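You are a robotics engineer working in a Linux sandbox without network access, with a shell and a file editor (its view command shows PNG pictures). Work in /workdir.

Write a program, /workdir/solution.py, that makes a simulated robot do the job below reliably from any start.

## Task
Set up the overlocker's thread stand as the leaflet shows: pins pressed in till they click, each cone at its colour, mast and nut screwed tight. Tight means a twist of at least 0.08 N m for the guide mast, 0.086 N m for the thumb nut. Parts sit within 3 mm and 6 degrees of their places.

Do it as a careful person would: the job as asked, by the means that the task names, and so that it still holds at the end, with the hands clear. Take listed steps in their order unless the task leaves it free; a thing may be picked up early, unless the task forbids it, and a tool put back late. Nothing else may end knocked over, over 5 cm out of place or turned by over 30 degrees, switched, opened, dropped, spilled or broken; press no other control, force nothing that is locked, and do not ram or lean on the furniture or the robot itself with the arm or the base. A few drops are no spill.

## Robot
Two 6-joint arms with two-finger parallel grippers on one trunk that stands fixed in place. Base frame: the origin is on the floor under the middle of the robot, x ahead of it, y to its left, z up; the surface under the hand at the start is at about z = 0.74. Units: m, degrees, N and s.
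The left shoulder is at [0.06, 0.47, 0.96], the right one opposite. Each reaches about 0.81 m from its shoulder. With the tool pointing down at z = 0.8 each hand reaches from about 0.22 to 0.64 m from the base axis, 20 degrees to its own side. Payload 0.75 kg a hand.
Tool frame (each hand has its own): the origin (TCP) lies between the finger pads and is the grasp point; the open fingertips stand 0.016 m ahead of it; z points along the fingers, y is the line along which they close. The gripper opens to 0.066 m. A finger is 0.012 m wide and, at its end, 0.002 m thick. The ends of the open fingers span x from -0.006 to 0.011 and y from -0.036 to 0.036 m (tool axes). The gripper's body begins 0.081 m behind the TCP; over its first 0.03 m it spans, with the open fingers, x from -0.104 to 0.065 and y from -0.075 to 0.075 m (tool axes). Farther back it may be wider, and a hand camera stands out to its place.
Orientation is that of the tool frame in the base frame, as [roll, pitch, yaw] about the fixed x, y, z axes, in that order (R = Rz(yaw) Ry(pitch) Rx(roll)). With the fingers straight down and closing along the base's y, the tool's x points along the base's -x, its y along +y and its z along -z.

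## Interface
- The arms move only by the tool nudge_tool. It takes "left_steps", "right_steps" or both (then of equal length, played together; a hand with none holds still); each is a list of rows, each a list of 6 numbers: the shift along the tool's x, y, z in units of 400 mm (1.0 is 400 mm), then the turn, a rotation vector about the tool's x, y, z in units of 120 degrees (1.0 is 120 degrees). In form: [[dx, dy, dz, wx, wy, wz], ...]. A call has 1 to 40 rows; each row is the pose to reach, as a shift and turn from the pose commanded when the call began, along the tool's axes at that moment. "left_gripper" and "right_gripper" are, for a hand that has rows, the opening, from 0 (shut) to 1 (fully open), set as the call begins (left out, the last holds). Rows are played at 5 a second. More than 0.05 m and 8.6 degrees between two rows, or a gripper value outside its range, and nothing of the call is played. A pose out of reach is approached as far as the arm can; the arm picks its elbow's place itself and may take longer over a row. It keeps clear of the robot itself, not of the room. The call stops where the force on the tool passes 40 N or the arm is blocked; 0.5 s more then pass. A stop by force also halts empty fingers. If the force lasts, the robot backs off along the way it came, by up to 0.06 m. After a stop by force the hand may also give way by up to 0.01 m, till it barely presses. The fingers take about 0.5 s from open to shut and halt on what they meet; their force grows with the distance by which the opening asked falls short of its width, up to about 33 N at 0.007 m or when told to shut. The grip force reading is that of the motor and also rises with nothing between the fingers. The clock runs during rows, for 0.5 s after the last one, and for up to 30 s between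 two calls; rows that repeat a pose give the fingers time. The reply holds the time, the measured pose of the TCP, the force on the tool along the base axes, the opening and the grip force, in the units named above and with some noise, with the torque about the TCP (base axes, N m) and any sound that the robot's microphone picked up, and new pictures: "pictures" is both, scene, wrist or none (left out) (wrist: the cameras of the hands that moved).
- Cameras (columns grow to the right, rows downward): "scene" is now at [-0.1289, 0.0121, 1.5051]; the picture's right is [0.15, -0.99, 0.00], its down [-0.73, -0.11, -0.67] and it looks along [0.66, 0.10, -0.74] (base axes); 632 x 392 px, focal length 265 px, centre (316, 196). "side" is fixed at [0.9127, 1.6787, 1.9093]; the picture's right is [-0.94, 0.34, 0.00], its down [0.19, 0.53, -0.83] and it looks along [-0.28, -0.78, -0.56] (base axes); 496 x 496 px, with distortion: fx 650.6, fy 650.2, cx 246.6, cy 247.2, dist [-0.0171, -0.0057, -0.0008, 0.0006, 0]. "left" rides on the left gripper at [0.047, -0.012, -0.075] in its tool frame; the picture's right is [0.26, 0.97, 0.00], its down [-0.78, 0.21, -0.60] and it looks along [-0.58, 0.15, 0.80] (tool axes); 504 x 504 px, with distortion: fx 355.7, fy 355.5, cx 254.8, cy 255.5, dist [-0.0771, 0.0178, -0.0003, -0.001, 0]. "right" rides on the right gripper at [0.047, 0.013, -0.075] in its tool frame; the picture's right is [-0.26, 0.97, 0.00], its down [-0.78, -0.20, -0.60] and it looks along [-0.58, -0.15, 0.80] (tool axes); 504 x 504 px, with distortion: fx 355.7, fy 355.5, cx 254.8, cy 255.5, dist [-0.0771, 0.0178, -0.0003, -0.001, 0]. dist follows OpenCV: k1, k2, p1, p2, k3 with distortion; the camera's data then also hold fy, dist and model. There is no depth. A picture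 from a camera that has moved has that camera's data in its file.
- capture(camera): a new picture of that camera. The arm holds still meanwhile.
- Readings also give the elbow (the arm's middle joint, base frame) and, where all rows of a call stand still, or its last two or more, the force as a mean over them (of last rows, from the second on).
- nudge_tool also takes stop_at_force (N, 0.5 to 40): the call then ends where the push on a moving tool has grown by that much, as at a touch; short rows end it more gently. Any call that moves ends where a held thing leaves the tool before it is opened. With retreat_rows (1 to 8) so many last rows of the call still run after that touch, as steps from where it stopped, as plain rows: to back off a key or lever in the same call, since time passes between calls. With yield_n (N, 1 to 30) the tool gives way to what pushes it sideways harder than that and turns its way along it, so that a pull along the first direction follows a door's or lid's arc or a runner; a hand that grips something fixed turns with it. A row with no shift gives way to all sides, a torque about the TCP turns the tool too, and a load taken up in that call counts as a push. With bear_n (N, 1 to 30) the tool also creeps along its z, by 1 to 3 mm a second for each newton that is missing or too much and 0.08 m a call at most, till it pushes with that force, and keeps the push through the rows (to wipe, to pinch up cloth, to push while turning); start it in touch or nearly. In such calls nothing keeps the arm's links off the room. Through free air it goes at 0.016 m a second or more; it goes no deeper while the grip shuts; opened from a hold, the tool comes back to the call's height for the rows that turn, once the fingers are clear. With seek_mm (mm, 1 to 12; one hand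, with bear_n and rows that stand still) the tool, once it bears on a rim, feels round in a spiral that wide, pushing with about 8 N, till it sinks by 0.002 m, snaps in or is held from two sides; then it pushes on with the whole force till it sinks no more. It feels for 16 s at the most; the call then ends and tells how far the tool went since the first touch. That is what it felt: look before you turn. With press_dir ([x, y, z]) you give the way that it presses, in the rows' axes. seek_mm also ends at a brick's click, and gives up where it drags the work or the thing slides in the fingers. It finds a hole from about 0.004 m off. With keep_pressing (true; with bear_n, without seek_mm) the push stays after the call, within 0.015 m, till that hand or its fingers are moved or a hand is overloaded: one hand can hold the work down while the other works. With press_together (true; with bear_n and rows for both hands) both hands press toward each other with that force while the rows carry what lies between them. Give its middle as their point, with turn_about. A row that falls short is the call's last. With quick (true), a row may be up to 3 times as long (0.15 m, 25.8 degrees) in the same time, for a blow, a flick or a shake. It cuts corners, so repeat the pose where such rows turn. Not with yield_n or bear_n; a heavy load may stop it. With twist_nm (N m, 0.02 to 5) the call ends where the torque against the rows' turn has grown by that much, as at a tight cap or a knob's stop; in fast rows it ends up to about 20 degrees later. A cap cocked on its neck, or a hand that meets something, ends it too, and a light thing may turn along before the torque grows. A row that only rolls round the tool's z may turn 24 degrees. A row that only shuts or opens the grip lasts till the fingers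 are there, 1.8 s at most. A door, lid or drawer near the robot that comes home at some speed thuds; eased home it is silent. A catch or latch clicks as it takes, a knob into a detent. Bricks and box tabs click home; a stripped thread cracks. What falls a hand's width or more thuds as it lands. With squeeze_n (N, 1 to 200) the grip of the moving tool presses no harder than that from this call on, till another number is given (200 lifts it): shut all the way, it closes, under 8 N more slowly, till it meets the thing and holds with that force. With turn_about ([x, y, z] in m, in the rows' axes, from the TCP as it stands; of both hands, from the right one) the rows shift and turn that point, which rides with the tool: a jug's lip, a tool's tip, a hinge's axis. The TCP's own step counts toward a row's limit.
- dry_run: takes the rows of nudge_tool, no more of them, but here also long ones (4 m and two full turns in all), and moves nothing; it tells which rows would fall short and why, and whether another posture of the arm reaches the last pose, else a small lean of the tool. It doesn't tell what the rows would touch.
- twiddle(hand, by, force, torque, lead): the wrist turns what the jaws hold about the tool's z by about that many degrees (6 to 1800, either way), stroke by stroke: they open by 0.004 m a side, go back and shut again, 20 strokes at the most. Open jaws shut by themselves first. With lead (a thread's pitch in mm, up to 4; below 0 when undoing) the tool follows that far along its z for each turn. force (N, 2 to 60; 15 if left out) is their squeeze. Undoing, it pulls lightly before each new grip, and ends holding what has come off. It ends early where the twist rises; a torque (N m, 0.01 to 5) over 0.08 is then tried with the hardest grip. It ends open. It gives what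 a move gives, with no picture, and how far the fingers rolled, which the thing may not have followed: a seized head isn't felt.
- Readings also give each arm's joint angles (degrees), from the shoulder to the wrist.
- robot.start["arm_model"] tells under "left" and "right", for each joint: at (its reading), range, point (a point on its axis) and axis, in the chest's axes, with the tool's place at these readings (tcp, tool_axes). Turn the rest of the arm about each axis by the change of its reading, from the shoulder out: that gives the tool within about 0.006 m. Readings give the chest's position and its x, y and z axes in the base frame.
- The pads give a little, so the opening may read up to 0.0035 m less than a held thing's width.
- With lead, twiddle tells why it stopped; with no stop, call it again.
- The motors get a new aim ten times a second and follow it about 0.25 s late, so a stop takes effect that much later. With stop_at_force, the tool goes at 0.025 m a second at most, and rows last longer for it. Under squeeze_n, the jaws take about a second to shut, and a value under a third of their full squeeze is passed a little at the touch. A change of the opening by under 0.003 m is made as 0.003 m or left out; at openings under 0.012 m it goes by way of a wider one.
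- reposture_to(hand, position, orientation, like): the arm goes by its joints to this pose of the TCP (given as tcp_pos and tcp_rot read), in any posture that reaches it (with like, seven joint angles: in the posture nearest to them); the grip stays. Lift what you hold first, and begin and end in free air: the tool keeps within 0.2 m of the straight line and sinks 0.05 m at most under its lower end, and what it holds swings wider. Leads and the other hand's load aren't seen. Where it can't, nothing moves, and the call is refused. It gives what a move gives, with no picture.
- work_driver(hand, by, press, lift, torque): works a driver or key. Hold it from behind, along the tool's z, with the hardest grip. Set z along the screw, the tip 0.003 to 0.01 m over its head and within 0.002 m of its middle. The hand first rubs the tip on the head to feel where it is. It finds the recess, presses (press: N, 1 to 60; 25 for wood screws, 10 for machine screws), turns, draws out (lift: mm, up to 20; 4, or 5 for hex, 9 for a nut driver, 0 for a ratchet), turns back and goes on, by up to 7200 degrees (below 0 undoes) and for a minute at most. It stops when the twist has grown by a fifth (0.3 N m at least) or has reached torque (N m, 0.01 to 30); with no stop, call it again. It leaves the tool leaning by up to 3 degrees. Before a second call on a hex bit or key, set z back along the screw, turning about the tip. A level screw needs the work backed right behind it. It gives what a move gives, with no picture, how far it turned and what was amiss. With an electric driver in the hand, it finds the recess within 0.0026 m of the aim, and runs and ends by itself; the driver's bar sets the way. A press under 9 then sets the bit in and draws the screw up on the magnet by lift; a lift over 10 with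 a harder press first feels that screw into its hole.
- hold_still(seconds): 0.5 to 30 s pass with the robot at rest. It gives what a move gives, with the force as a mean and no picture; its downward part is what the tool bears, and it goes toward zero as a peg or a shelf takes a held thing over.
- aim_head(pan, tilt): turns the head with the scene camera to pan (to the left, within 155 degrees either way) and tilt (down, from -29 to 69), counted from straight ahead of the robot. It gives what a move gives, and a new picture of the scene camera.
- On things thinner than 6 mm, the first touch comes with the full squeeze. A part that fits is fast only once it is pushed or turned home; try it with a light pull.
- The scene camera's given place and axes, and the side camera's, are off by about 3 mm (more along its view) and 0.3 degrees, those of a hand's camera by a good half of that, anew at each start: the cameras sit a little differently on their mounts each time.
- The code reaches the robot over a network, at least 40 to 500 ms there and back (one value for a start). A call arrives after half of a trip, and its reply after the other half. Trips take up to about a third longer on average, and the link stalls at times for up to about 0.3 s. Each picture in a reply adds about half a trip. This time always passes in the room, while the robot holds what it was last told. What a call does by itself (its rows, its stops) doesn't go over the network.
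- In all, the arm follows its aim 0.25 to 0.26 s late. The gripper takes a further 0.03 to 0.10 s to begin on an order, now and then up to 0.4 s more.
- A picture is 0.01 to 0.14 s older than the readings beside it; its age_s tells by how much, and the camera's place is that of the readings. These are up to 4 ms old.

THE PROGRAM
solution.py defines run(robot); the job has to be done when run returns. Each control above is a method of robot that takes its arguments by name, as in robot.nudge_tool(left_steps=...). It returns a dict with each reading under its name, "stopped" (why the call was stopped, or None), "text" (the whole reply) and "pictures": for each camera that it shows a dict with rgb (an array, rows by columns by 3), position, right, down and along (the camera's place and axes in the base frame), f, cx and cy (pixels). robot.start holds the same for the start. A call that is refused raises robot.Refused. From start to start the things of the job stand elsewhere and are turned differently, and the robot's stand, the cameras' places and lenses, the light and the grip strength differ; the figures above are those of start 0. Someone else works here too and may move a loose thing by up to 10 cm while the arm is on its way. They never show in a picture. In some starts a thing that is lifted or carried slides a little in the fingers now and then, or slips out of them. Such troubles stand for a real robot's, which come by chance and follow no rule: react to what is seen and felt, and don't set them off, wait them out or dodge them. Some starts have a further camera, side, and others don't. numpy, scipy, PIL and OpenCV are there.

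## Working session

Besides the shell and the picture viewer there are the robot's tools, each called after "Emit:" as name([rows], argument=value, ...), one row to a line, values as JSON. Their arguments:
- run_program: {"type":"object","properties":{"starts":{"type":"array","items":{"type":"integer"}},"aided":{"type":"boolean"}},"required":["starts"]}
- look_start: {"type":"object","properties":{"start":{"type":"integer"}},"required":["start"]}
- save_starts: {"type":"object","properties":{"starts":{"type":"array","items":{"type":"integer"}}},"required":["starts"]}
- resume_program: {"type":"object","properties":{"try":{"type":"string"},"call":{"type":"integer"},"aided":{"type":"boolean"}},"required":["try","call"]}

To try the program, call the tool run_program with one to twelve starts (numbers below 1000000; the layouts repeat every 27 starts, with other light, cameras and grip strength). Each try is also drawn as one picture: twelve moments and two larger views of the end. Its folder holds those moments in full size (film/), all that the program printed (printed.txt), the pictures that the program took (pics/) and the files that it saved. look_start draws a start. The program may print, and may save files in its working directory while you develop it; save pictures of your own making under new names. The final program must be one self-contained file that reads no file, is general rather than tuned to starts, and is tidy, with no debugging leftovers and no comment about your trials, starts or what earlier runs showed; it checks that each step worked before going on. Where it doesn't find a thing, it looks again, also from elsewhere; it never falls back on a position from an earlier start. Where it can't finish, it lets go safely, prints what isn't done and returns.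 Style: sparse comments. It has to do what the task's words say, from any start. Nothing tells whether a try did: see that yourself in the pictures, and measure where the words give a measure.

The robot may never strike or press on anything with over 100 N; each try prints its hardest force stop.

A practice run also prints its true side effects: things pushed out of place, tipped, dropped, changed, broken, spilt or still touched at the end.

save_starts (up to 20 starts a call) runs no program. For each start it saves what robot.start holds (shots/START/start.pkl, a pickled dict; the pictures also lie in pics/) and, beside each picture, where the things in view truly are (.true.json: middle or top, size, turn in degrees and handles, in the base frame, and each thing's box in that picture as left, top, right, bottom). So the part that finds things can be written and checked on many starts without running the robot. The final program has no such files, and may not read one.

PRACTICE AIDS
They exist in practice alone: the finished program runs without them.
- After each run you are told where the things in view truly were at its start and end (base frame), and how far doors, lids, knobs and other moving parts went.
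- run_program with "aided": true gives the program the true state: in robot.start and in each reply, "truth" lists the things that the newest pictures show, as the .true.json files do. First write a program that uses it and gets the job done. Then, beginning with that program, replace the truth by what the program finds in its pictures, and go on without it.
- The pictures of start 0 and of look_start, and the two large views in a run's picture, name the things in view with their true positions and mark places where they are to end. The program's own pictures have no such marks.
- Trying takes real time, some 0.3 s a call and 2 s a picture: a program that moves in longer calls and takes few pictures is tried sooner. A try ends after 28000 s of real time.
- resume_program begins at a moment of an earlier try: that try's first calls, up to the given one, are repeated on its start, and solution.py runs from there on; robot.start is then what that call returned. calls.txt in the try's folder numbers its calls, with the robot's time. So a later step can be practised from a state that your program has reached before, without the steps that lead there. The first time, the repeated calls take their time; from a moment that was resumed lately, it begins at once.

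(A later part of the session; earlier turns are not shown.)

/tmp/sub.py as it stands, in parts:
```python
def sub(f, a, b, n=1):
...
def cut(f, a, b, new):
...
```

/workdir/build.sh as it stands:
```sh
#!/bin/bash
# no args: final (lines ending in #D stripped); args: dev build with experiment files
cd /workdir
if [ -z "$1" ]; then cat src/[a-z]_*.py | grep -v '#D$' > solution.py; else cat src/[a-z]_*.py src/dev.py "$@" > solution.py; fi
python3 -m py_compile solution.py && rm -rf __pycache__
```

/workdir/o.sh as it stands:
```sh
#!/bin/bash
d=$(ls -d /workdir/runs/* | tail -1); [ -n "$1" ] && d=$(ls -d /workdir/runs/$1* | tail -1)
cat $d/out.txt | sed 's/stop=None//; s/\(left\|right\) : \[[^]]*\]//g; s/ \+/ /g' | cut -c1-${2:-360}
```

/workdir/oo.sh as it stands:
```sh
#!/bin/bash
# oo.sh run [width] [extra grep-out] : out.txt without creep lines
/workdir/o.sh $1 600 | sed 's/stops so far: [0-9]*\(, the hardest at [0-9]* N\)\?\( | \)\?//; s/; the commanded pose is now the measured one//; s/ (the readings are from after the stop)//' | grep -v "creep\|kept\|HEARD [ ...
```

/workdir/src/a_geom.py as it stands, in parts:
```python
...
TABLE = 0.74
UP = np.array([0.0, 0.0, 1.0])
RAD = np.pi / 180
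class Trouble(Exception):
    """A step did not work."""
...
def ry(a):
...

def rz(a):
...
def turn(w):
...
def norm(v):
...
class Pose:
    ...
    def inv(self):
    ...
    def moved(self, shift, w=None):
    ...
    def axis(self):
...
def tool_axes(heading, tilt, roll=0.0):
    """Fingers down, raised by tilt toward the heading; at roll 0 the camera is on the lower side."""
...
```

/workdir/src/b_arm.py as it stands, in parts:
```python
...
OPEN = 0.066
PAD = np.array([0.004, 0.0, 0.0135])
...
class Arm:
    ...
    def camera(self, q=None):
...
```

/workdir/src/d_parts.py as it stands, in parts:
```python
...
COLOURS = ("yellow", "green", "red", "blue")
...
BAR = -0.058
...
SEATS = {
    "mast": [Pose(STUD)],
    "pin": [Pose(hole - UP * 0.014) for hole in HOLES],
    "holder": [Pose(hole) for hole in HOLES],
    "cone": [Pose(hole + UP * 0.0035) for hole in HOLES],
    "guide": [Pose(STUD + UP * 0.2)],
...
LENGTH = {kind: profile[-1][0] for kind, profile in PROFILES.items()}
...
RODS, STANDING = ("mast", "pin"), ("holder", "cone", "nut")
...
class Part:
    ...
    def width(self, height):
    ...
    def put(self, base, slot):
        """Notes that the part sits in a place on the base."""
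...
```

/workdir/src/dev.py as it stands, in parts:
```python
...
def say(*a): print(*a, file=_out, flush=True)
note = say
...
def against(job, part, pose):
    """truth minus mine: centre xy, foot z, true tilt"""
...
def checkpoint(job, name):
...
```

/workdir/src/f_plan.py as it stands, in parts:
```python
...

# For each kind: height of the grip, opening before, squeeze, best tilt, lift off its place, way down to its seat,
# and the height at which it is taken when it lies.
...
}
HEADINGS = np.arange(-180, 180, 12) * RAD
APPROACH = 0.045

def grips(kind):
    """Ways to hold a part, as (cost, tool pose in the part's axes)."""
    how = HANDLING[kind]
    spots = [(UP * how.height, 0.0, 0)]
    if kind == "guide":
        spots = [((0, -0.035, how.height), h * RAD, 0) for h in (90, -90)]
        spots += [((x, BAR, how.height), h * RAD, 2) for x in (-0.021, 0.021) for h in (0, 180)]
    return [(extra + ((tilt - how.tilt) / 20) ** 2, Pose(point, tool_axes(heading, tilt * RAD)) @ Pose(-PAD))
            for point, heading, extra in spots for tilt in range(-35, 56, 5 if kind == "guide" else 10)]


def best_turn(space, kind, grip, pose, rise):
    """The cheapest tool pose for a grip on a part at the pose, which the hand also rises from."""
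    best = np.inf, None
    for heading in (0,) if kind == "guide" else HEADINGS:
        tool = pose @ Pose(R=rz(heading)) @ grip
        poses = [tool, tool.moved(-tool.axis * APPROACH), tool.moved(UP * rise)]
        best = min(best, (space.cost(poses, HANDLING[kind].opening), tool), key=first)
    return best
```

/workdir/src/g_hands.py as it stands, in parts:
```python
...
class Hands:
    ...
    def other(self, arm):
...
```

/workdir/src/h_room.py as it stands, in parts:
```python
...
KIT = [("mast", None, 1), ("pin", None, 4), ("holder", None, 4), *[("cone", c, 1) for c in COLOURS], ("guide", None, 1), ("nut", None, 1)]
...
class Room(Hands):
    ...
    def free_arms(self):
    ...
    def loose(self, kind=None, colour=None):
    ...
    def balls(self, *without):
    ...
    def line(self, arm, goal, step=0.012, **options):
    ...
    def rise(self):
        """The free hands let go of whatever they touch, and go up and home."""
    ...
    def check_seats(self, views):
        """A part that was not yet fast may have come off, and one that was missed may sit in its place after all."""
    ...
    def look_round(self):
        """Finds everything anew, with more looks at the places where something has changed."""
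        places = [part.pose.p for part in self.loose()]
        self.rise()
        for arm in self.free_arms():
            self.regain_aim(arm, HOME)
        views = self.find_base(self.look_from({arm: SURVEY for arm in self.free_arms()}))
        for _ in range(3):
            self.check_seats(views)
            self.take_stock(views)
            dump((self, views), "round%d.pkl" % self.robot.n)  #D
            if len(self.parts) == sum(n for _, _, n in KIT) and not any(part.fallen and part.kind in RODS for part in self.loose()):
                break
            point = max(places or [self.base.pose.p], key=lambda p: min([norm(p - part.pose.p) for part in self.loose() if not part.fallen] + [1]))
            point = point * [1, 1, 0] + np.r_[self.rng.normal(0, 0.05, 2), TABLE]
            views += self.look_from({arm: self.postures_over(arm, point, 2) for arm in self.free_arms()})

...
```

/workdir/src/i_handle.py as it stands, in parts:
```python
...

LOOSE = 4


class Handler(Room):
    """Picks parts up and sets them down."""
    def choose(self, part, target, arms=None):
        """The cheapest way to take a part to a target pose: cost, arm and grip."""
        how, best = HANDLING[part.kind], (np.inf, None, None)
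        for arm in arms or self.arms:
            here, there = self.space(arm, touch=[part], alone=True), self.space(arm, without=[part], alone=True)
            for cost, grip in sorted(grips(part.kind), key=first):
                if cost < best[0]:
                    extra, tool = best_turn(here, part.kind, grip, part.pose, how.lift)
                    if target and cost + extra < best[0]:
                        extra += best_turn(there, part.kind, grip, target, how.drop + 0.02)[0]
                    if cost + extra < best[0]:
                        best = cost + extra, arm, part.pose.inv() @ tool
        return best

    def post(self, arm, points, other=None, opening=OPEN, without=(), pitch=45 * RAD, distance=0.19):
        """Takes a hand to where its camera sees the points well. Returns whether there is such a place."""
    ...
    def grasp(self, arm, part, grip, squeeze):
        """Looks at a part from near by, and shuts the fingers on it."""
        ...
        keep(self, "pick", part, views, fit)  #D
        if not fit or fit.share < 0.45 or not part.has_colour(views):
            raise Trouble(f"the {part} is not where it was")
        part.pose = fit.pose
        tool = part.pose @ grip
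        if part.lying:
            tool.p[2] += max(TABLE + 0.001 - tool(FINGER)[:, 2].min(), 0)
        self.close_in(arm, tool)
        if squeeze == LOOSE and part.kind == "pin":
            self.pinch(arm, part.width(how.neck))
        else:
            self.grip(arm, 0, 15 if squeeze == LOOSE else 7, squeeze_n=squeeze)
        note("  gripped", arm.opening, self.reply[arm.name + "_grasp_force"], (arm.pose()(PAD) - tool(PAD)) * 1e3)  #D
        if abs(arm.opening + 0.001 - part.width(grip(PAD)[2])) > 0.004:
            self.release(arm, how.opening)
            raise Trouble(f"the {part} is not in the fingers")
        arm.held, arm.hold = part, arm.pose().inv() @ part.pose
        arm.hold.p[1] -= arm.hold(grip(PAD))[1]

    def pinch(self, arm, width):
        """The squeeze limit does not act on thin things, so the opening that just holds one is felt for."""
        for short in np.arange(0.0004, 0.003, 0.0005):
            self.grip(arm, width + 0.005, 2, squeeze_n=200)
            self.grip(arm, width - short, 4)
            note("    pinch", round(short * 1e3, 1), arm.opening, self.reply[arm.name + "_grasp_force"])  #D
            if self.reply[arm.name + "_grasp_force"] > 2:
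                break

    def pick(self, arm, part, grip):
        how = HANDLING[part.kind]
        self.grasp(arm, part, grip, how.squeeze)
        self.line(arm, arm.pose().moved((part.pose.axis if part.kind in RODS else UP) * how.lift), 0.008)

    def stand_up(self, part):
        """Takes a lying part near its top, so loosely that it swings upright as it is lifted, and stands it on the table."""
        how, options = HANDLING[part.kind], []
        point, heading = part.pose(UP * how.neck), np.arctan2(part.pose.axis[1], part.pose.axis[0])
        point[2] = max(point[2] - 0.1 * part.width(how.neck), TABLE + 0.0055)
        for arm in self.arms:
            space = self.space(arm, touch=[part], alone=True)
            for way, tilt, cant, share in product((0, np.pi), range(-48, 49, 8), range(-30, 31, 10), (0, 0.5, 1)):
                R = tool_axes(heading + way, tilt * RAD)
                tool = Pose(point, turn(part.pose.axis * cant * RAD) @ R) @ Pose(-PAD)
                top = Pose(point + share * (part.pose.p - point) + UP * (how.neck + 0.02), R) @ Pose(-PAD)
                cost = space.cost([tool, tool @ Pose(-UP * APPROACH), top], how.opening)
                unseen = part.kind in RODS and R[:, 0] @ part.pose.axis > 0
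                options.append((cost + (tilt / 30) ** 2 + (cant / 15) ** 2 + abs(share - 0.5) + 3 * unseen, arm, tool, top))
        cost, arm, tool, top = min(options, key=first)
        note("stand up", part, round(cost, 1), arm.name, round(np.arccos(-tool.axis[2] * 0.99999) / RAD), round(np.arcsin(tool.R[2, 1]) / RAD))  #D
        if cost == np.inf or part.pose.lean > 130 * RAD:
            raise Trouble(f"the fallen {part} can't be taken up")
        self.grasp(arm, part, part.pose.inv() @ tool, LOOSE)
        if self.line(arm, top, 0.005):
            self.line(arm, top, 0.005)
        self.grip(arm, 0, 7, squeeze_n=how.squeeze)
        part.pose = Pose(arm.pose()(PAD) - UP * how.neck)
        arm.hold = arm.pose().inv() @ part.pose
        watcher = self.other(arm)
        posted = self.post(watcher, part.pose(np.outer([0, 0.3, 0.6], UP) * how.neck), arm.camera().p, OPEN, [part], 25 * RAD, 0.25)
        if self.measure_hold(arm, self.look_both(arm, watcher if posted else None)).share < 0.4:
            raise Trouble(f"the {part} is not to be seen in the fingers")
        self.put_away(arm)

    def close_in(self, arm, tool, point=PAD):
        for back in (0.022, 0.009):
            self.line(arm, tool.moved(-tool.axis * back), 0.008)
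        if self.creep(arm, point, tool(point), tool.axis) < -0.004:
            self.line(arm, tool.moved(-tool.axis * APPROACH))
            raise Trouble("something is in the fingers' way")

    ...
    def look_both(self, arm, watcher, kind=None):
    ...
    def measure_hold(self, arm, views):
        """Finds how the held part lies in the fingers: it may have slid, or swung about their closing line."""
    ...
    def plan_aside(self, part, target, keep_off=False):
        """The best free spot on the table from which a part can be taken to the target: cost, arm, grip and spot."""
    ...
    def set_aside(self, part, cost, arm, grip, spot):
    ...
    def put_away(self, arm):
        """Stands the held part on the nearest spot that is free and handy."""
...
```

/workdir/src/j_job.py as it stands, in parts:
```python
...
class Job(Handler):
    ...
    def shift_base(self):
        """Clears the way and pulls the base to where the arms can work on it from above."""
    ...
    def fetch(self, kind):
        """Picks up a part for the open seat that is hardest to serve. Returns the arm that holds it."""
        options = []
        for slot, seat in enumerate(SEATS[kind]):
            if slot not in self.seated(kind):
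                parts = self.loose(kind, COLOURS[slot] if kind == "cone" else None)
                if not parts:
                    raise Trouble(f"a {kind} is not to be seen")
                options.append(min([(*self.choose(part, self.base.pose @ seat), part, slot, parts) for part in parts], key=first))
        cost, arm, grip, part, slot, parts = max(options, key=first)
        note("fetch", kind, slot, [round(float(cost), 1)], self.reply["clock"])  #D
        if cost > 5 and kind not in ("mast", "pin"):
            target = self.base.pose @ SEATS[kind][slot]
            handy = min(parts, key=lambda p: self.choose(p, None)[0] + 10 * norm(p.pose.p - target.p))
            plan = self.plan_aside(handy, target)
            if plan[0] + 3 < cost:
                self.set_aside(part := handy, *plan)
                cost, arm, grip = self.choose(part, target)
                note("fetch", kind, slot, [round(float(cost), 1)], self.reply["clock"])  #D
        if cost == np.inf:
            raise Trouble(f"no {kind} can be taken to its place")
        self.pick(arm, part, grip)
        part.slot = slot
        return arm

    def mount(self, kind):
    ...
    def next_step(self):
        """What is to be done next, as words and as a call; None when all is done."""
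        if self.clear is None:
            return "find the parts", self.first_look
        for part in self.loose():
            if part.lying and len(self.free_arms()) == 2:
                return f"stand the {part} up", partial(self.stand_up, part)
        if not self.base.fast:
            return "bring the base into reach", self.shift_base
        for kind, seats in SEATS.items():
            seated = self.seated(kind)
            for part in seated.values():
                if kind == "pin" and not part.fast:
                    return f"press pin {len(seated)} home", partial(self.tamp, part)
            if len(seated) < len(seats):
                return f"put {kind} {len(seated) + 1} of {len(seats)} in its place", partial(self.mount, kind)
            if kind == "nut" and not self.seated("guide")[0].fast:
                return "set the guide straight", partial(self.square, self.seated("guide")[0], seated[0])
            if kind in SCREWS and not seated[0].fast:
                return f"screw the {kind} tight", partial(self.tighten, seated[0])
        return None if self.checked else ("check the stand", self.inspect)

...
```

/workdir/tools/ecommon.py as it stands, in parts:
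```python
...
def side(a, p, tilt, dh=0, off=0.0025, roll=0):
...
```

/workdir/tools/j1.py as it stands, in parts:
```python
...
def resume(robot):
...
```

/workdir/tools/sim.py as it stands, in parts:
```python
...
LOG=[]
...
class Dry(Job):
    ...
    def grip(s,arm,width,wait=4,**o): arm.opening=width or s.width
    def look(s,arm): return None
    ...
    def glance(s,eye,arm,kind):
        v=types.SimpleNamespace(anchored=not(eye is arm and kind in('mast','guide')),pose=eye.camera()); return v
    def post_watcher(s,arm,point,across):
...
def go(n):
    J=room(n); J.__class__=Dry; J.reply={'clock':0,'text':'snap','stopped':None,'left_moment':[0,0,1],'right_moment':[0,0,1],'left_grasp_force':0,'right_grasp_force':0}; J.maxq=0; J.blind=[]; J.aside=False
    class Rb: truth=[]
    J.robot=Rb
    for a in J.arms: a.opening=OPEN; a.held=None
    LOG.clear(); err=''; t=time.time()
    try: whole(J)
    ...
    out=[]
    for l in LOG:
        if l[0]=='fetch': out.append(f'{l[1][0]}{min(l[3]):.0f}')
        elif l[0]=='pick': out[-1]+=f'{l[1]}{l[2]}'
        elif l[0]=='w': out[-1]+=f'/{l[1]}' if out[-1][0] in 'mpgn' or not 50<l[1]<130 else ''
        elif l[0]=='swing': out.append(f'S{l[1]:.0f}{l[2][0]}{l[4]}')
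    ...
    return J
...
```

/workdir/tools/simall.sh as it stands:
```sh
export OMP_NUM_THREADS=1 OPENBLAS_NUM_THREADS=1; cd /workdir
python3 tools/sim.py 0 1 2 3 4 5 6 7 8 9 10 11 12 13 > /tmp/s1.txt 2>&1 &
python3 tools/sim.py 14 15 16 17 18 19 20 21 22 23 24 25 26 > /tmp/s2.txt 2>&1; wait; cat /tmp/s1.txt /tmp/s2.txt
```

```bash
cd /workdir; ./oo.sh 045_start21 220 | head -120; cat /tmp/simall.txt
```

```text
RESUMED /workdir/runs/043_start21/ck_drop.pkl
 base found 930 0.98 [0.38 0.12 0.02]
 sits mast 25 0.05 [-0.18 0.71 14.48] [0.65 2.7 0.01] T:316.8,233.0,z-133.3,tilt90/2.8
stock [('pin', [536.0, 253.0, 746.0], 0), ('pin', [553.0, 216.0, 746.0], 0), ('pin', [442.0, 227.0, 740.0], 0), ('holder', [595.0, -187.0, 740.0], 0), ('holder', [550.0, -75.0, 740.0], 0), ('holder', [377.0, -6.0, 740.0]
 sits mast 25 0.05 [-0.18 0.71 14.48] [0.65 2.7 0.01] T:316.8,233.0,z-133.3,tilt90/2.8
stock [('pin', [536.0, 253.0, 746.0], 0), ('pin', [442.0, 226.0, 740.0], 1), ('pin', [553.0, 216.0, 746.0], 0), ('holder', [551.0, -75.0, 740.0], 0), ('holder', [595.0, -187.0, 740.0], 0), ('holder', [377.0, -6.0, 740.0]
 sits mast 25 0.05 [-0.18 0.71 14.48] [0.65 2.7 0.01] T:316.8,233.0,z-133.3,tilt90/2.8
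stock [('pin', [536.0, 253.0, 746.0], 0), ('pin', [553.0, 216.0, 746.0], 0), ('pin', [442.0, 227.0, 740.0], 0), ('holder', [550.0, -76.0, 740.0], 0), ('holder', [377.0, -6.0, 740.0], 0), ('holder', [595.0, -187.0, 740.0]
CHECKPOINT round 305 596.0
stand up mast inf left 55 -30
TROUBLE the fallen mast can't be taken up stand_up
stand up red cone 0.0 right 0 0
pick red cone right tilt 97 (99, (0.89), ([ 0.12, -0.63, -1.29]), 'T:0.2,1.1,z0.1,tilt96/95.4') 0.99999976
 gripped 0.0428 4.2 [-1.51 -1.16 -4.13]
 HEARD 319 stopped in row 18 (right hand): the held thing left the tool
TROUBLE the red cone has slipped out of the fingers stand_up/line/follow/play/<genexpr>/send
stand up blue cone 0.0 right 0 0
pick blue cone right tilt 97 (146, (0.76), ([ 0.34, -0.44, -2.77]), 'T:0.4,1.2,z0.3,tilt96/94.8') 0.9999998
 gripped 0.0423 6.0 [-1.05 -1.15 -1.02]
 anchor right 0 0.0 [0. 0. 0.]
 anchor left 0 0.0 [0. 0. 0.]
 held? 18 0.12
 held 80 0.57 [ 75.31 41.4 101.72] [ 49. -85.26 -1.23] T:0.1,0.8,z-0.7,tilt97/98.6
put away blue cone inf [ 0.5 -0.34 0.74]
TROUBLE there is no free spot for the blue cone stand_up/put_away
 HEARD 337 heard: thud
Traceback (most recent call last):
  File "/workdir/tools/sim.py", line 77, in <module>
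    for n in sys.argv[1:]: go(int(n))
                           ~~^^^^^^^^
  File "/workdir/tools/sim.py", line 53, in go
    try: whole(J)
         ~~~~~^^^
  File "/workdir/tools/sim.py", line 69, in whole
    for _ in seats: J.mount(kind)
                    ~~~~~~~^^^^^^
  File "/workdir/src/j_job.py", line 58, in mount
    target, watcher = self.thread(arm, seat, self.seated("pin")[slot] if kind == "holder" else None)
                      ~~~~~~~~~~~^^^^^^^^^^^^^^^^^^^^^^^^^^^^^^^^^^^^^^^^^^^^^^^^^^^^^^^^^^^^^^^^^^^
  File "/workdir/src/i_handle.py", line 230, in thread
    self.peek(arm)
    ~~~~~~~~~^^^^^
  File "/workdir/src/i_handle.py", line 153, in peek
    view = self.glance(arm, arm, arm.held.kind).without(arm.held.balls()[:, :3], 0.005)
           ^^^^^^^^^^^^^^^^^^^^^^^^^^^^^^^^^^^^^^^^^^^^
AttributeError: 'types.SimpleNamespace' object has no attribute 'without'
Traceback (most recent call last):
  File "/workdir/tools/sim.py", line 77, in <module>
    for n in sys.argv[1:]: go(int(n))
                           ~~^^^^^^^^
  File "/workdir/tools/sim.py", line 53, in go
    try: whole(J)
         ~~~~~^^^
  File "/workdir/tools/sim.py", line 69, in whole
    for _ in seats: J.mount(kind)
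                    ~~~~~~~^^^^^^
  File "/workdir/src/j_job.py", line 58, in mount
    target, watcher = self.thread(arm, seat, self.seated("pin")[slot] if kind == "holder" else None)
                      ~~~~~~~~~~~^^^^^^^^^^^^^^^^^^^^^^^^^^^^^^^^^^^^^^^^^^^^^^^^^^^^^^^^^^^^^^^^^^^
  File "/workdir/src/i_handle.py", line 230, in thread
    self.peek(arm)
    ~~~~~~~~~^^^^^
  File "/workdir/src/i_handle.py", line 153, in peek
    view = self.glance(arm, arm, arm.held.kind).without(arm.held.balls()[:, :3], 0.005)
           ^^^^^^^^^^^^^^^^^^^^^^^^^^^^^^^^^^^^^^^^^^^^
AttributeError: 'types.SimpleNamespace' object has no attribute 'without'
```

```bash
cd /workdir && cat tools/sub.py && cat > /tmp/p1.py <<'EOF'
import sys; sys.path.insert(0,'/workdir/tools')
from sub import *
f='src/f_plan.py'
cut(f,'# For each kind: height of the grip','HEADINGS =','''# For each kind: height of the grip, opening before, squeeze, best tilt, lift off its place and way down to its seat.
Handling = namedtuple("Handling", "height opening squeeze tilt lift drop")
HANDLING = {
    "mast": Handling(0.135, 0.036, 200, 45, 0.04, 0.014),
    "pin": Handling(0.074, 0.024, 200, 35, 0.04, 0.014),
    "holder": Handling(0.021, 0.058, 15, 15, 0.03, 0.076),
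    "cone": Handling(0.076, 0.066, 14, 25, 0.03, 0.073),
    "guide": Handling(0.008, 0.028, 200, 0, 0.04, 0.024),
    "nut": Handling(0.012, 0.05, 200, 40, 0.03, 0.012),
}
''')
cut(f,'def grips(kind):','def best_turn','''def grips(part):
    """Ways to hold a part, as (cost, tool pose in the part's axes). One that lies is taken more from its side."""
    how = HANDLING[part.kind]
    spots, tilts = [(UP * how.height, 0.0, 0)], [(((t - how.tilt) / 20) ** 2, t) for t in range(-35, 56, 10)]
    if part.lying:
        tilts = [(((abs(t) - 45) / 25) ** 2 + (t < 0), t) for t in range(-95, 96, 5) if abs(t) > 35]
    elif part.kind == "guide":
        spots = [((0, -0.035, how.height), h * RAD, 0) for h in (90, -90)]
        spots += [((x, BAR, how.height), h * RAD, 2) for x in (-0.021, 0.021) for h in (0, 180)]
        tilts = [((t / 20) ** 2, t) for t in range(-35, 56, 5)]
    return [(cost + extra, Pose(point, tool_axes(heading, tilt * RAD)) @ Pose(-PAD))
            for point, heading, extra in spots for cost, tilt in tilts]


''')
f='src/i_handle.py'
sub(f,'''LOOSE = 4


''','''
''')
sub(f,'''        how, best = HANDLING[part.kind], (np.inf, None, None)
''','''        how, best = HANDLING[part.kind], (np.inf, None, None)
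        pose = part.pose.moved(UP * 0.004 * part.lying)
''')
sub(f,'sorted(grips(part.kind), key=first)','sorted(grips(part), key=first)')
sub(f,'best_turn(here, part.kind, grip, part.pose, how.lift)','best_turn(here, part.kind, grip, pose, how.lift)')
sub(f,'best = cost + extra, arm, part.pose.inv() @ tool','best = cost + extra, arm, pose.inv() @ tool')
sub(f,'''        if squeeze == LOOSE and part.kind == "pin":
            self.pinch(arm, part.width(how.neck))
        else:
            self.grip(arm, 0, 15 if squeeze == LOOSE else 7, squeeze_n=squeeze)
''','''        self.grip(arm, 0, 15 if squeeze < 8 else 7, squeeze_n=squeeze)
''')
cut(f,'    def pinch(self','    def close_in','''    def pick(self, arm, part, grip):
        how = HANDLING[part.kind]
        self.grasp(arm, part, grip, how.squeeze)
        self.line(arm, arm.pose().moved((part.pose.axis if part.kind in RODS and not part.fallen else UP) * how.lift), 0.008)

    def stand_up(self, mast):
        """Takes the lying mast near its top, so loosely that it swings upright as it is lifted, and stands it on the table."""
        options, heading = [], np.arctan2(mast.pose.axis[1], mast.pose.axis[0])
        for arm in self.arms:
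            space = self.space(arm, touch=[mast], alone=True)
            for neck, way, tilt, cant, share in product((0.145, 0.18), (0, np.pi), range(-56, 57, 8), range(-30, 31, 10), (0, 0.5, 1)):
                point, R = mast.pose(UP * neck) - UP * 0.001, tool_axes(heading + way, tilt * RAD)
                tool = Pose(point, turn(mast.pose.axis * cant * RAD) @ R) @ Pose(-PAD)
                top = Pose(point + share * (mast.pose.p - point) + UP * (neck + 0.02), R) @ Pose(-PAD)
                cost = space.cost([tool, tool @ Pose(-UP * APPROACH), top], 0.036) + 3 * (R[:, 0] @ mast.pose.axis > 0) + 30 * neck
                options.append((cost + (tilt / 30) ** 2 + (cant / 15) ** 2 + abs(share - 0.5), arm, neck, tool, top))
        cost, arm, neck, tool, top = min(options, key=first)
        note("stand up", mast, round(cost, 1), arm.name, round(np.arccos(-tool.axis[2] * 0.99999) / RAD), round(np.arcsin(tool.R[2, 1]) / RAD))  #D
        if cost == np.inf:
            raise Trouble("the fallen mast can't be taken up")
        self.grasp(arm, mast, mast.pose.inv() @ tool, 4)
        if self.line(arm, top, 0.005):
            self.line(arm, top, 0.005)
        self.grip(arm, 0, 7, squeeze_n=200)
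        mast.pose = Pose(arm.pose()(PAD) - UP * neck)
        arm.hold = arm.pose().inv() @ mast.pose
        watcher = self.other(arm)
        posted = self.post(watcher, mast.pose(np.outer([0, 0.04, 0.09], UP)), arm.camera().p, OPEN, [mast], 25 * RAD, 0.25)
        if self.measure_hold(arm, self.look_both(arm, watcher if posted else None)).share < 0.4:
            raise Trouble("the mast is not to be seen in the fingers")
        self.put_away(arm)

''')
f='src/j_job.py'
sub(f,'''        if cost > 5 and kind not in ("mast", "pin"):''','''        if cost > 5 and (kind not in RODS or cost == np.inf):''')
sub(f,'''        for part in self.loose():
            if part.lying and len(self.free_arms()) == 2:
                return f"stand the {part} up", partial(self.stand_up, part)
''','''        for mast in self.loose("mast"):
            if mast.lying and len(self.free_arms()) == 2:
                return "stand the mast up", partial(self.stand_up, mast)
''')
sub('tools/sim.py',"pose=eye.camera()); return v","pose=eye.camera()); v.without=lambda *a:v; return v")
EOF
python3 /tmp/p1.py && ./build.sh tools/j1.py && cat tools/rooms.py tools/off.py | head -70; cat /tmp/d6.py
```

```text
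def sub(f, a, b, n=1):
    f = '/workdir/' + f; s = open(f).read()
    assert s.count(a) >= 1, (f, a[:70])
    open(f, 'w').write(s.replace(a, b, n))
def cut(f, a, b, new):
    f = '/workdir/' + f; s = open(f).read(); i = s.index(a); j = s.index(b, i) if b else len(s)
    open(f, 'w').write(s[:i] + new + s[j:])
import sys; sys.path.insert(0,'/workdir/tools')
from off import *
import off; off.note=lambda *a:None
KIND={v:k for k,v in NAME.items()}
def room(s):
    fs=sorted(f for f in glob.glob('/workdir/runs/*/ck_look.pkl') if int(f.split('_start')[1].split('/')[0])%27==s and f>'/workdir/runs/027')
    if fs or os.path.exists(f'/tmp/room{s}.pkl'):
        r=load(fs[-1] if fs else f'/tmp/room{s}.pkl'); r.__class__=Job
        for a in r.arms: a.q=HOME.copy()
        r.real=True; return r
    class R_: start=pickle.load(open(f'/workdir/shots/{s}/start.pkl','rb'))
    r=Job(R_); r.real=False; cols=list(COLOURS); np.random.default_rng(s).shuffle(cols)
    for a in r.arms: a.q=HOME.copy()
    r.clear=(GRID[...,0]>0.18)&(GRID[...,0]<0.68); fixed=[]
    for t in truth(s):
        k=KIND[t['name']]; P=flat(*t['centre'][:2],t['yaw']*RAD,t['foot_top_z'][0])
        if k=='base': r.base=Part(k,P); continue
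        if k=='guide': P=P@Pose((0,0.027,t['centre'][2]-0.006-P.p[2]))
        p=Part(k,P,cols.pop() if k=='cone' else None); r.parts.append(p)
        if k in('pin','mast'):
            r.clear&=norm((GRID-P.p)[...,:2])>0.038; fixed.append(np.c_[circle(P.p*[1,1,0]+UP*(TABLE+.014),.022,8)[:,:3],np.full(8,.014)])
        if k=='guide':
            for b in p.balls(): r.clear&=norm((GRID-b[:3])[...,:2])>0.016
    r.fixed=np.vstack(fixed); return r
def draw(r,poses=(),way=(),S=2.2,txt=''):
    im=cv2.resize(np.dstack([r.clear*220]*3).astype(np.uint8),None,fx=S,fy=S,interpolation=cv2.INTER_NEAREST)
    def px(p): return ((np.array(p)[...,:2]-GRID[0,0,:2])/CELL*S)[...,::-1].round().astype(np.int32)
    box=np.array([(-.15,-.06,0),(.15,-.06,0),(.15,.06,0),(-.15,.06,0)])
    for P,c in [(r.base.pose,(0,0,0))]+[(P,(255,0,0)) for P in poses[-1:]]:
        cv2.polylines(im,[px(P(box))],True,c,1); cv2.circle(im,tuple(px(P(STUD)).tolist()),3,c,-1)
    for p in r.loose():
        if p.kind in STANDING: cv2.circle(im,tuple(px(p.pose.p).tolist()),int(RADIUS[p.kind]/CELL*S),{'holder':(80,80,80),'cone':(0,160,0),'nut':(0,120,255)}[p.kind],-1 if p not in way else 2)
    for a in r.arms: cv2.circle(im,tuple(px(a.shoulder).tolist()),int(0.49/CELL*S),(0,0,255),1)
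    im=np.ascontiguousarray(im[::-1,::-1][int(30*S):,int(25*S):-int(45*S)]); cv2.putText(im,txt,(5,20),0,.6,(0,0,255),2); return im
"""offline: from off import * gives the program's names"""
import glob,os,sys,pickle
sys.path.insert(0,'/workdir/tools')
os.makedirs('/tmp/off',exist_ok=True); _c=os.getcwd(); os.chdir('/tmp/off')
for _f in sorted(glob.glob('/workdir/src/[a-z]_*.py'))+['/workdir/src/dev.py']:
    exec(compile(open(_f).read(),_f,'exec'))
os.chdir(_c); _out=sys.stdout
from mont import mont
from tab import truth
def use(*fs):
    for f in fs: exec(compile(open(f).read(),f,'exec'),globals())
    return globals()
class Replay:
    class Refused(Exception): pass
    def __init__(s,run): s.L=pickle.load(open(f'/workdir/runs/{run}/log.pkl','rb')); s.start=s.L[0]['reply']; s.n=0
    def __getattr__(s,name):
        def g(**kw):
            s.n+=1; assert s.L[s.n]['call']==name,(s.n,name,s.L[s.n]['call']); return s.L[s.n]['reply']
        return g
def grid(v,o,ex,ey,nx,ny,res,major=0.01):
    """rectified view on a plane with a grid; centre at o"""
    gx,gy=np.meshgrid(np.arange(-nx,nx)*res,-np.arange(-ny,ny)*res)
    u=v.project(np.array(o)+gx[...,None]*ex+gy[...,None]*ey).astype(np.float32)
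    im=cv2.remap(v.rgb[:,:,::-1],u[...,0],u[...,1],cv2.INTER_CUBIC)
    m=int(round(major/res))
    im[ny%m::m,::4]=(255,160,0); im[::4,nx%m::m]=(255,160,0); im[ny,::2]=(0,255,0); im[::2,nx]=(0,255,0)
    return im
def overlay(v,model,pose,scale=2,im=None,col=(255,0,255)):
    if im is None: im=cv2.resize(v.rgb[:,:,::-1],None,fx=scale,fy=scale,interpolation=cv2.INTER_CUBIC)
    for kind,e in [model(pose.inv()(v.pose.p))]:
        for u in v.project(pose(e[:,:3])): cv2.circle(im,tuple(np.round((u+.5)*scale-.5).astype(int).tolist()),1,col,-1)
    return im
def gam(im,g=.55): return (255*(im/255.)**g).astype(np.uint8)
def elev(v,p,nx,ny,res,major=.01):
    d=unit(np.r_[(np.array(p)-v.pose.p)[:2],0]); return grid(v,p,cross(d,UP),UP,nx,ny,res,major)
import sys,time; sys.path.insert(0,'/workdir/tools')
from off import *
import off
off.note=lambda *a:None
Js={}
for s in map(int,sys.argv[1:]):
    f=f'/tmp/stock{s}.pkl'
    if not os.path.exists(f):
        views,T=load(f'/workdir/runs/043_start{s}/views.pkl'); J=load(f'/workdir/runs/043_start{s}/ck_drop.pkl'); L=load(f'/workdir/runs/043_start{s}/ck_look.pkl')
        J.rack=np.array([p.pose.p for p in L.parts if p.kind in RODS]); J.take_stock(views); dump(J,f)
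    Js[s]=load(f)
from sim import *
off.note=lambda *a: print('   ',*a) if a[0] in('stand up','put away') else None
for s,J in Js.items():
    J.__class__=Dry; J.reply={'clock':0,'text':'snap','stopped':None,'left_grasp_force':0,'right_grasp_force':0}; J.maxq=0; J.blind=[]
    for a in J.arms: a.failed=[]
    print('==',s,len(J.parts))
    for p in J.loose():
        try:
            t=time.time()
            if p.lying: print('  ',p,p.pose.p,p.pose.axis); J.stand_up(p); print('    %.0fs'%(time.time()-t))
            elif p.fallen or p.pose.p[2]>0.75 or p.kind in RODS: print('  ',p,'tilt',round(p.pose.lean/RAD),'choose',round(J.choose(p,None)[0],1))
        except Trouble as e:
            print('    !!',e,'/'.join(f.name for f in traceback.extract_tb(e.__traceback__)[1:]))
            for a in J.arms: a.held=None; a.q=HOME.copy()
```

```bash
cd /workdir && cat > tools/simlie.py <<'EOF'
"""dry runs with a lying part: simlie.py layouts.."""
import sys; sys.path.insert(0,'/workdir/tools')
import sim
from sim import *
from copy import deepcopy
def lay(J,p,rng):
    for _ in range(500):
        c=p.pose.p*[1,1,0]+np.r_[rng.normal(0,0.05,2),0]; h=rng.uniform(0,2*np.pi)
        lean,z={'cone':(96,0.0245),'pin':(90,0.004),'mast':(90,0.011),'holder':(108,0.022)}[p.kind]
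        P=Pose(c+UP*(TABLE+z),rz(h)@ry(lean*RAD))@Pose(-UP*LENGTH[p.kind]/2)
        b=p.balls(P); o=J.balls(p)
        if (norm(b[:,None,:3]-o[:,:3])-b[:,3:]-o[:,3]).min()>0.003 and 0.22<c[0]<0.66: p.pose=P; return True
def trial(J,kind,rng):
    K=deepcopy(J); p=K.loose(kind)[0]
    for q in K.loose(kind):
        if q is not p:
            if kind=='cone': q.put(K.base,COLOURS.index(q.colour))
            else: K.parts.remove(q)
    if kind in('pin','holder'):
        for s in list(rng.permutation(4))[:3]: K.parts.append(Part(kind,Pose()).put(K.base,int(s)))
    if not lay(K,p,rng): return '-'
    LOG.clear(); t=time.time()
    try:
        if kind=='mast': K.stand_up(p)
        K.mount(kind); r='ok'
    except Trouble as e: r='!!'+str(e)[:22]+'@'+traceback.extract_tb(e.__traceback__)[2].name
    d=min(norm((p.pose.p-a.shoulder)[:2]) for a in K.arms)
    return r+''.join(f'({l[1][0]}{min(l[3]):.0f})' if l[0]=='fetch' else f'(A{l[2]:.0f})' if l[0]=='aside' else f'{l[1]}{l[2]}' if l[0]=='pick' else '' for l in LOG)+(' d%.2f'%d if r!='ok' else '')+' %.0fs'%(time.time()-t)
def whole(J):
    rng=np.random.default_rng(int(J.base.pose.p[0]*1e4)); J.shift_base()
    for kind in('mast','pin','holder','cone'):
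        if kind in KINDS: print('  ',kind,' | '.join(trial(J,kind,rng) for _ in range(3)),flush=True)
        for s in range(len(SEATS[kind])):
            J.loose(kind,COLOURS[s] if kind=='cone' else None)[0].put(J.base,s) if kind!='cone' else None
    LOG.clear()
sim.whole=whole; KINDS=os.environ.get('K','cone').split()
for n in sys.argv[1:]: sim.go(int(n))
EOF
export OMP_NUM_THREADS=1 OPENBLAS_NUM_THREADS=1
(K="cone pin" timeout 500 python3 tools/simlie.py 0 1 2 3 4 > /tmp/l1.txt 2>&1 &) ; K="cone pin" timeout 500 python3 tools/simlie.py 5 6 7 8 9 > /tmp/l2.txt 2>&1; sleep 20; cat /tmp/l1.txt /tmp/l2.txt
```

```text
   pin ok(p6)l75 1s | ok(p5)l70 1s | ok(pinf)(A12)l90(p1)l25 11s
   cone !!no cone can be taken t@fetch(cinf) d0.59 8s | ok(cinf)(A2)r55(c0)l15 7s | ok(cinf)(A3)r60(c0)l15 7s
0 0.49/0.71    35s
   pin ok(p6)l70 1s | ok(pinf)(A8)l80(p1)l35 16s | ok(p6)l65 1s
   cone ok(c6)(A3)r55(c0)l25 5s | ok(c7)(A4)r60(c0)l25 5s | ok(c7)(A3)r55(c0)l25 5s
1 0.58/0.50    58s
   pin !!no pin can be taken to@fetch(pinf) d0.56 6s | !!no pin can be taken to@fetch(pinf) d0.54 13s | ok(p6)l75 0s
   cone ok(c6)r75 5s | ok(c3)r65 1s | ok(c3)r65 1s
2 0.49/0.71    30s
   pin ok(pinf)(A15)l80(p0)l25 14s | ok(p13)l80 1s | ok(p16)l80 1s
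   cone ok(c4)r65 1s | ok(c2)r60 1s | ok(c2)r60 1s
3 0.56/0.60    34s
   pin ok(p9)l65 1s | !!a place is out of reac@fetch(p27)l65 d0.45 1s | ok(p6)l60 1s
   cone ok(cinf)(A4)r65(c0)l25 7s | ok(cinf)(A6)r80(c0)l25 9s | ok(cinf)(A5)r65(c0)l25 11s
4 0.49/0.66    38s
   pin ok(p7)l65 1s | ok(p5)l75 2s | !!no pin can be taken to@fetch(pinf) d0.42 15s
   cone ok(cinf)(A5)r65(c0)l15 7s | ok(cinf)(A4)r60(c0)l15 5s | ok(cinf)(A4)r55(c0)l15 5s
5 0.49/0.69    37s
   pin !!no pin can be taken to@fetch(pinf) d0.61 11s | ok(pinf)(A7)l75(p1)r35 15s | !!no pin can be taken to@fetch(pinf) d0.63 11s
   cone ok(c7)(A3)r55(c0)l25 5s | ok(cinf)(A5)r70(c0)l25 5s | ok(c10)(A3)r55(c0)l25 3s
6 0.59/0.50    71s
   pin ok(p11)l80 2s | ok(p8)l80 1s | !!no pin can be taken to@fetch(pinf) d0.55 13s
   cone ok(cinf)(A5)r60(c1)l35 7s | ok(cinf)(A5)r55(c2)l35 6s | ok(cinf)(A5)r60(c2)l35 6s
7 0.49/0.62    36s
   pin !!no pin can be taken to@fetch(pinf) d0.54 6s | ok(p10)l75 1s | ok(p15)l85 1s
   cone ok(c11)(A3)r55(c0)l15 3s | ok(cinf)(A4)r75(c0)l15 3s | ok(c11)(A3)r55(c0)l15 5s
8 0.49/0.69    29s
   pin ok(p14)l80 1s | ok(p6)l55 1s | ok(pinf)(A13)l85(p1)l35 10s
   cone ok(cinf)(A7)r75(c0)l15 3s | ok(cinf)(A17)r85(c0)l15 14s | ok(cinf)(A22)r90(c3)l45 13s
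9 0.51/0.67    56s
```

```bash
cd /workdir && grep '^stock' runs/045_start21/out.txt | tail -1; cat > tools/e51.py <<'EOF'
def main(robot):
    J = resume(robot)
    if not any(p.lying for p in J.parts): J.look_round(); checkpoint(J, 'round')
    for p in J.loose():
        try:
            if p.lying:
                if p.kind == 'mast': J.stand_up(p)
                else: J.set_aside(p, *J.plan_aside(p, J.base.pose @ SEATS[p.kind][1]))
                J.look(J.left); J.look(J.right); say('UP', p, against(J, p, p.pose))
        except Trouble as t:
            say('TROUBLE', t, '/'.join(f.name for f in traceback.extract_tb(t.__traceback__)[1:]))
            for a in J.arms:
                if a.held: a.held = None; J.grip(a, OPEN)
    J.rise()
EOF
./build.sh tools/j1.py tools/e51.py; (bash tools/simall.sh > /tmp/simall.txt 2>&1 &)
```

```text
stock [('pin', [536.0, 253.0, 746.0], 0), ('pin', [553.0, 216.0, 746.0], 0), ('pin', [442.0, 227.0, 740.0], 0), ('holder', [550.0, -76.0, 740.0], 0), ('holder', [377.0, -6.0, 740.0], 0), ('holder', [595.0, -187.0, 740.0], 0), ('holder', [272.0, 161.0, 740.0], 0), ('yellow cone', [499.0, -458.0, 740.0], 0), ('green cone', [351.0, -267.0, 740.0], 0), ('guide', [348.0, 249.0, 745.0], 4), ('nut', [274.0, -189.0, 757.0], 0), ('mast', [609.0, 74.0, 751.0], 90), ('red cone', [434.0, -181.0, 771.0], 97), ('blue cone', [461.0, -379.0, 772.0], 97)]
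```

Emit:
resume_program(try="045_start21", call=305, aided=true)

```text
start 21: the program ran to its end; ended at 723 s after 51 calls; force stops 0; side effects: none; picture: runs/046_start21/film.png
truly, at the start (base frame, m): stand base middle [0.428, -0.06, 0.756], turned -90.0 degrees; cone holder middle [0.293, -0.035, 0.757], turned 84.0 degrees; overlock cone middle [0.499, -0.456, 0.792], turned -91.0 degrees; cone holder middle [0.548, 0.053, 0.757], turned 38.0 degrees; overlock cone middle [0.351, -0.266, 0.792], turned 150.0 degrees; cone holder middle [0.55, -0.073, 0.757], turned -105.0 degrees; overlock cone middle [0.478, -0.353, 0.792], turned 136.0 degrees; cone holder middle [0.595, -0.185, 0.757], turned -161.0 degrees; overlock cone middle [0.634, -0.363, 0.792], turned 103.0 degrees; thread guide middle [0.329, 0.298, 0.756], turned -51.0 degrees; spool pin middle [0.504, 0.329, 0.791], turned -66.0 degrees; spool pin middle [0.52, 0.292, 0.791], turned -66.0 degrees; spool pin middle [0.536, 0.255, 0.791], turned -66.0 degrees; spool pin middle [0.553, 0.219, 0.791], turned -66.0 degrees; guide mast middle [0.572, 0.175, 0.858], turned -66.0 degrees; thumb nut middle [0.242, -0.261, 0.75], turned 12.0 degrees
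truly, at the end (base frame, m): stand base middle [0.287, -0.052, 0.756], turned -89.0 degrees; cone holder middle [0.271, 0.163, 0.757], turned 94.0 degrees; overlock cone middle [0.499, -0.456, 0.792], turned -91.0 degrees; cone holder middle [0.377, -0.004, 0.757], turned 7.0 degrees; overlock cone middle [0.351, -0.266, 0.792], turned 150.0 degrees; cone holder middle [0.55, -0.073, 0.757], turned -105.0 degrees; overlock cone middle [0.38, -0.605, 0.792], turned -165.0 degrees; cone holder middle [0.595, -0.185, 0.757], turned -161.0 degrees; overlock cone middle [0.488, -0.318, 0.792], turned -156.0 degrees; thread guide middle [0.325, 0.236, 0.749], turned -57.0 degrees; spool pin middle [0.434, 0.234, 0.744], turned -40.0 degrees; spool pin middle [0.441, 0.229, 0.785], turned -90.0 degrees; spool pin middle [0.536, 0.255, 0.791], turned -66.0 degrees; spool pin middle [0.552, 0.219, 0.791], turned -66.0 degrees; guide mast middle [0.651, 0.181, 0.751], turned 159.0 degrees; thumb nut middle [0.273, -0.187, 0.768], turned -33.0 degrees
```

```bash
cd /workdir; ./oo.sh 046_start21 220 | head -60; cat /tmp/simall.txt
```

```text
RESUMED /workdir/runs/045_start21/ck_round.pkl
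stand up mast inf left 61 -30
TROUBLE the fallen mast can't be taken up stand_up
aside red cone 4.5 right [ 0.38 -0.61 0.74]
pick red cone right tilt 80 (110, (0.89), ([ 0.28, -1.29, 0.05]), 'T:0.1,1.3,z-0.3,tilt96/96.4') 0.9999998
 gripped 0.0454 12.2 [-1.11 0.17 -0.55]
 held 43 0.96 [-0.15 2.6 -0.16] [ 2.42 -0.06 0.01] T:0.6,1.6,z0.2,tilt2/2.0
UP red cone T:0.7,1.2,z-0.5,tilt0/0.0
aside blue cone 3.9 right [ 0.49 -0.32 0.74]
pick blue cone right tilt 70 (119, (0.78), ([-0.17, -0.47, -2.01]), 'T:0.7,1.4,z0.0,tilt96/95.3') 0.9999998
 gripped 0.0439 12.0 [ 1.04 -0.42 -0.08]
 held 39 0.76 [ 1.2 0.81 -0.08] [ 0.59 -1.05 0.01] T:0.2,0.1,z-0.5,tilt2/1.3
UP blue cone T:-0.0,0.6,z-0.5,tilt0/0.0
```

```bash
cd /workdir && sleep 240; cat /tmp/s1.txt /tmp/s2.txt | cut -c1-420
```

```text
0 0.49/0.71 D0l6cm m1l35/90/75 p1l25/116 p1l25/104 p1l25/88 p0l25/93 h2l15 h2l5 h1l25 h1l15 cinf Ac0r25 c0l15 c3r45 c1r35 c0r25 g0l1/71 n6l45/88 S1l1   37s
1 0.58/0.50 Ah2l5 Ah5l25 An3r25 D4r12cm Ah0l5 D3l6cm m2l45/91/45 p1l35/88 p1l25/91 p1l25/88 p1l35/95 h2l15 h2r15 h1r5 h0l15 c1r15 c2r35 c0r15 c0r15 g6l15/98 n1r25/87 S1r1   56s
2 0.49/0.71 Ah0l15 D2l12cm m1l35/89/75 p2l45/51 p1l25/89 p1l25/84 p0l25/106 h10r45 h3l15 h1l25 h0l5 c17 Ac2r25 c1l25 c3r45 c1r35 c0r25 g1l10/74 n8 An4r15 n1l25/91 S1l10   60s
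3 0.56/0.60 Ah0r15 Ah0r5 D7l14cm m1l35/92/75 p4l55/90 p1l35/95 p1l35/89 p0l35/84 h3r25 h9 Ah4r15 h2l35 h2r15 h0r15 c2r35 c1r25 c1r25 c0r25 g3l25/92 n1r35/90 S1r20   45s
4 0.49/0.66 Ah1l5 Ah0l15 D1l11cm m1l35/93/60 p1l25/95 p1l15/99 p1l25/95 p0l25/85 h2l15 h2l15 h0l5 h1l5 c7 Ac3r15 c0l15 c1r25 c1l25 c0r25 g0l1/77 n2r45/95 S1l1   37s
5 0.49/0.69 D0l6cm m1l35/88/75 p1l25/118 p1l25/101 p1l25/98 p0l25/90 h2l15 h2l5 h3l35 h1r15 c9 Ac1r25 c0l15 c2r45 c1r35 c4r25 g1l5/68 n1l25/84 S1l1   25s
6 0.59/0.50 Ah0l15 An3r25 D7l13cm m1l35/95/90 p1l35/95 p1l25/84 p1l25/93 p1l25/89 h3r5 h3r35 h2l15 h2l35 c1r15 c2r35 c0r15 c0r15 g5l20/89 n1r35/97 S1r1   43s
7 0.49/0.62 Ah5r5 D5l18cm m1l35/95/90 p1l15/93 p1l25/82 p1l25/93 p0l25/84 h3r25 h2l35 h3l35 h0r5 c2r45 c1r35 c1r15 c0r25 g1l10/101 n2r35/83 S1l1   26s
8 0.49/0.69 Ah4r35 Ah5l25 D4r15cm Ah0l15 Ah0l15 D4l19cm D1l3cm m1l35/93/60 p1l25/90 p1l35/45 p0l25/93 p0l35/100 h2l15 h2l15 h15 Ah1r15 h0l15 h3r35 c5r45 c2r35 c1r35 c0r25 g0l1/51 n4r45/86 S1l1   29s
9 0.51/0.67 Ah0l5 Ah0l15 Ah7r15 D6l19cm m1l35/87/60 p1l25/54 p1l25/92 p1l25/102 p0l25/94 h2l15 h2l15 h3l35 h0r15 c6r45 c1r35 c6 Ac2r15 c1l15 c0r25 g2l1/153 n1l25/89 S1l1   39s
10 0.49/0.68 Ah2l5 Ah0r15 D3l15cm m1l35/85/60 p2l35/65 p1l25/118 p0l25/104 p0l25/93 h6l15 h3l15 h2l35/132 h0r15 cinf Ac1r15 c0l25 c9 Ac2r15 c1l15 c1r35 c0r25 g1l10/81 n7 An3r35 n1l25/93 S1r30   66s
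14 0.50/0.68 Ah0l5 Ah0l15 Ah4r15 D5l16cm D1l2cm m1l35/88/75 p1l25/105 p1l25/99 p1l25/89 p0l25/90 h2l15 h2l15 h0l5 h0r15 c4r45 c1r35 c1r35 c0r25 g0l1/57 n3r45/84 S1l1   31s
15 0.49/0.62 Ah1l25 Ah0l5 Ah0l15 D2l12cm m1l35/93/60 p3l55/85 p1l25/98 p1l25/97 p1l25/95 h2r25 h3l15 h1l25 h0l15 c1r25 c2r35 c5r55 c0r15 g6l30/38 n2r35/94 S1l20   64s
16 0.49/0.70 D2l12cm m1l35/91/75 p1l25/89 p1l25/127 p1l25/104 p0l25/94 h2l5 h3l35 h6 Ah1r5 h0l15 h4r35 c15 Ac1r25 c0l15 c3r45 c1r35 c0r25 g0l1/72 n8 An4r25 n2l25/87 S1l1   47s
17 0.49/0.59 Ah2r15 D0l9cm m1l35/101/60 p2l35/84 p1l35/100 p1l25/75 p1l25/84 h6l5 h5l5 h9 Ah3r25 h0l5 h3r35 cinf Ac2r15 c0l25 c6r55 c1r25 c0r15 g1l10/97 n1r35/88 S1r20   83s
18 0.49/0.69 D0l5cm m1l35/83/75 p1l25/109 p1l25/94 p1l15/97 p1l25/85 h2l5 h2l5 h1l25/138 h0r15 c3r45 c1l35 c0r35 c0r15 g0l1/76 n8 An3r35 n1l25/91 S1l1   40s
19 0.50/0.54 Ah6l5 Ah0r15 Ah0r5 Ah1r5 Ac0r15 D6r26cm Ah3l25 D1l8cm m1l35/94/90 p3l35/86 p1l35/104 p1l25/90 p0l25/88 h7l25 hinf Ah3r25 h1l25 h3r5 h0r5 c7 Ac2r25 c0l25 c3r45 c1r25 c0r15 g1l15/94 n2r35/88 S1r1   58s
20 0.49/0.70 D0l3cm m1l35/86/45 p1l25/115 p1l25/80 p1l25/75 p0l25/88 h2l15/138 h2l15 h3l35/45 h13 Ah5r35 h0l15 cinf Ac0r15 c0l25 cinf Ac1r15 c0l25 c9 Ac3r25 c2l15 c8 Ac0r25 c0l15 g1l5/97 n1l25/88 S1l1   52s
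21 0.59/0.49 Ah3l5 D4r14cm m0l35/95/90 p1l35/95 p1l25/88 p0l25/84 p0l25/93 h2r15 h2l5 h1l25 h1r25 c1r25 c1r15 c0r15 c0r15 g11l35/91 n2r35/97 S1r1   29s
22 0.57/0.49 An3r25 D1r12cm m1l35/88/90 p1l25/86 p1l15/96 p1l25/83 p1l35/90 h3r5 h3r35 h2l5 h0l15 c1r25 c1r15 c0r15 c0r15 g3l10/84 n1r25/94 S1r1   38s
23 0.49/0.56 Ah0r15 Ah7l15 D9r15cm Ah3l5 D1l10cm m1l35/92/76 p1l35/92 p1l35/103 p1l25/95 p1l25/90 h3r15 h3l5 h1l5 h0r15 c8 Ac2r25 c0l25 c3r45 c1r25 c0r25 g0l10/87 n1r35/85 S1r10   40s
```

```bash
cd /workdir && cat > /tmp/p2.py <<'EOF'
import sys; sys.path.insert(0,'/workdir/tools')
from sub import *
f='src/h_room.py'
sub(f,'''        for _ in range(3):
            self.check_seats(views)''','''        for extra in range(3):
            self.check_seats(views)''')
sub(f,'''            if len(self.parts) == sum(n for _, _, n in KIT) and not any(part.fallen and part.kind in RODS for part in self.loose()):
                break
''','''            complete = len(self.parts) == sum(n for _, _, n in KIT)
            if extra == 2 or complete and (extra or not any(part.fallen and part.kind in RODS for part in self.loose())):
                break
''')
EOF
python3 /tmp/p2.py; ./build.sh tools/j1.py; pkill -f tools/sim.py
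```

```text
(no output)
```

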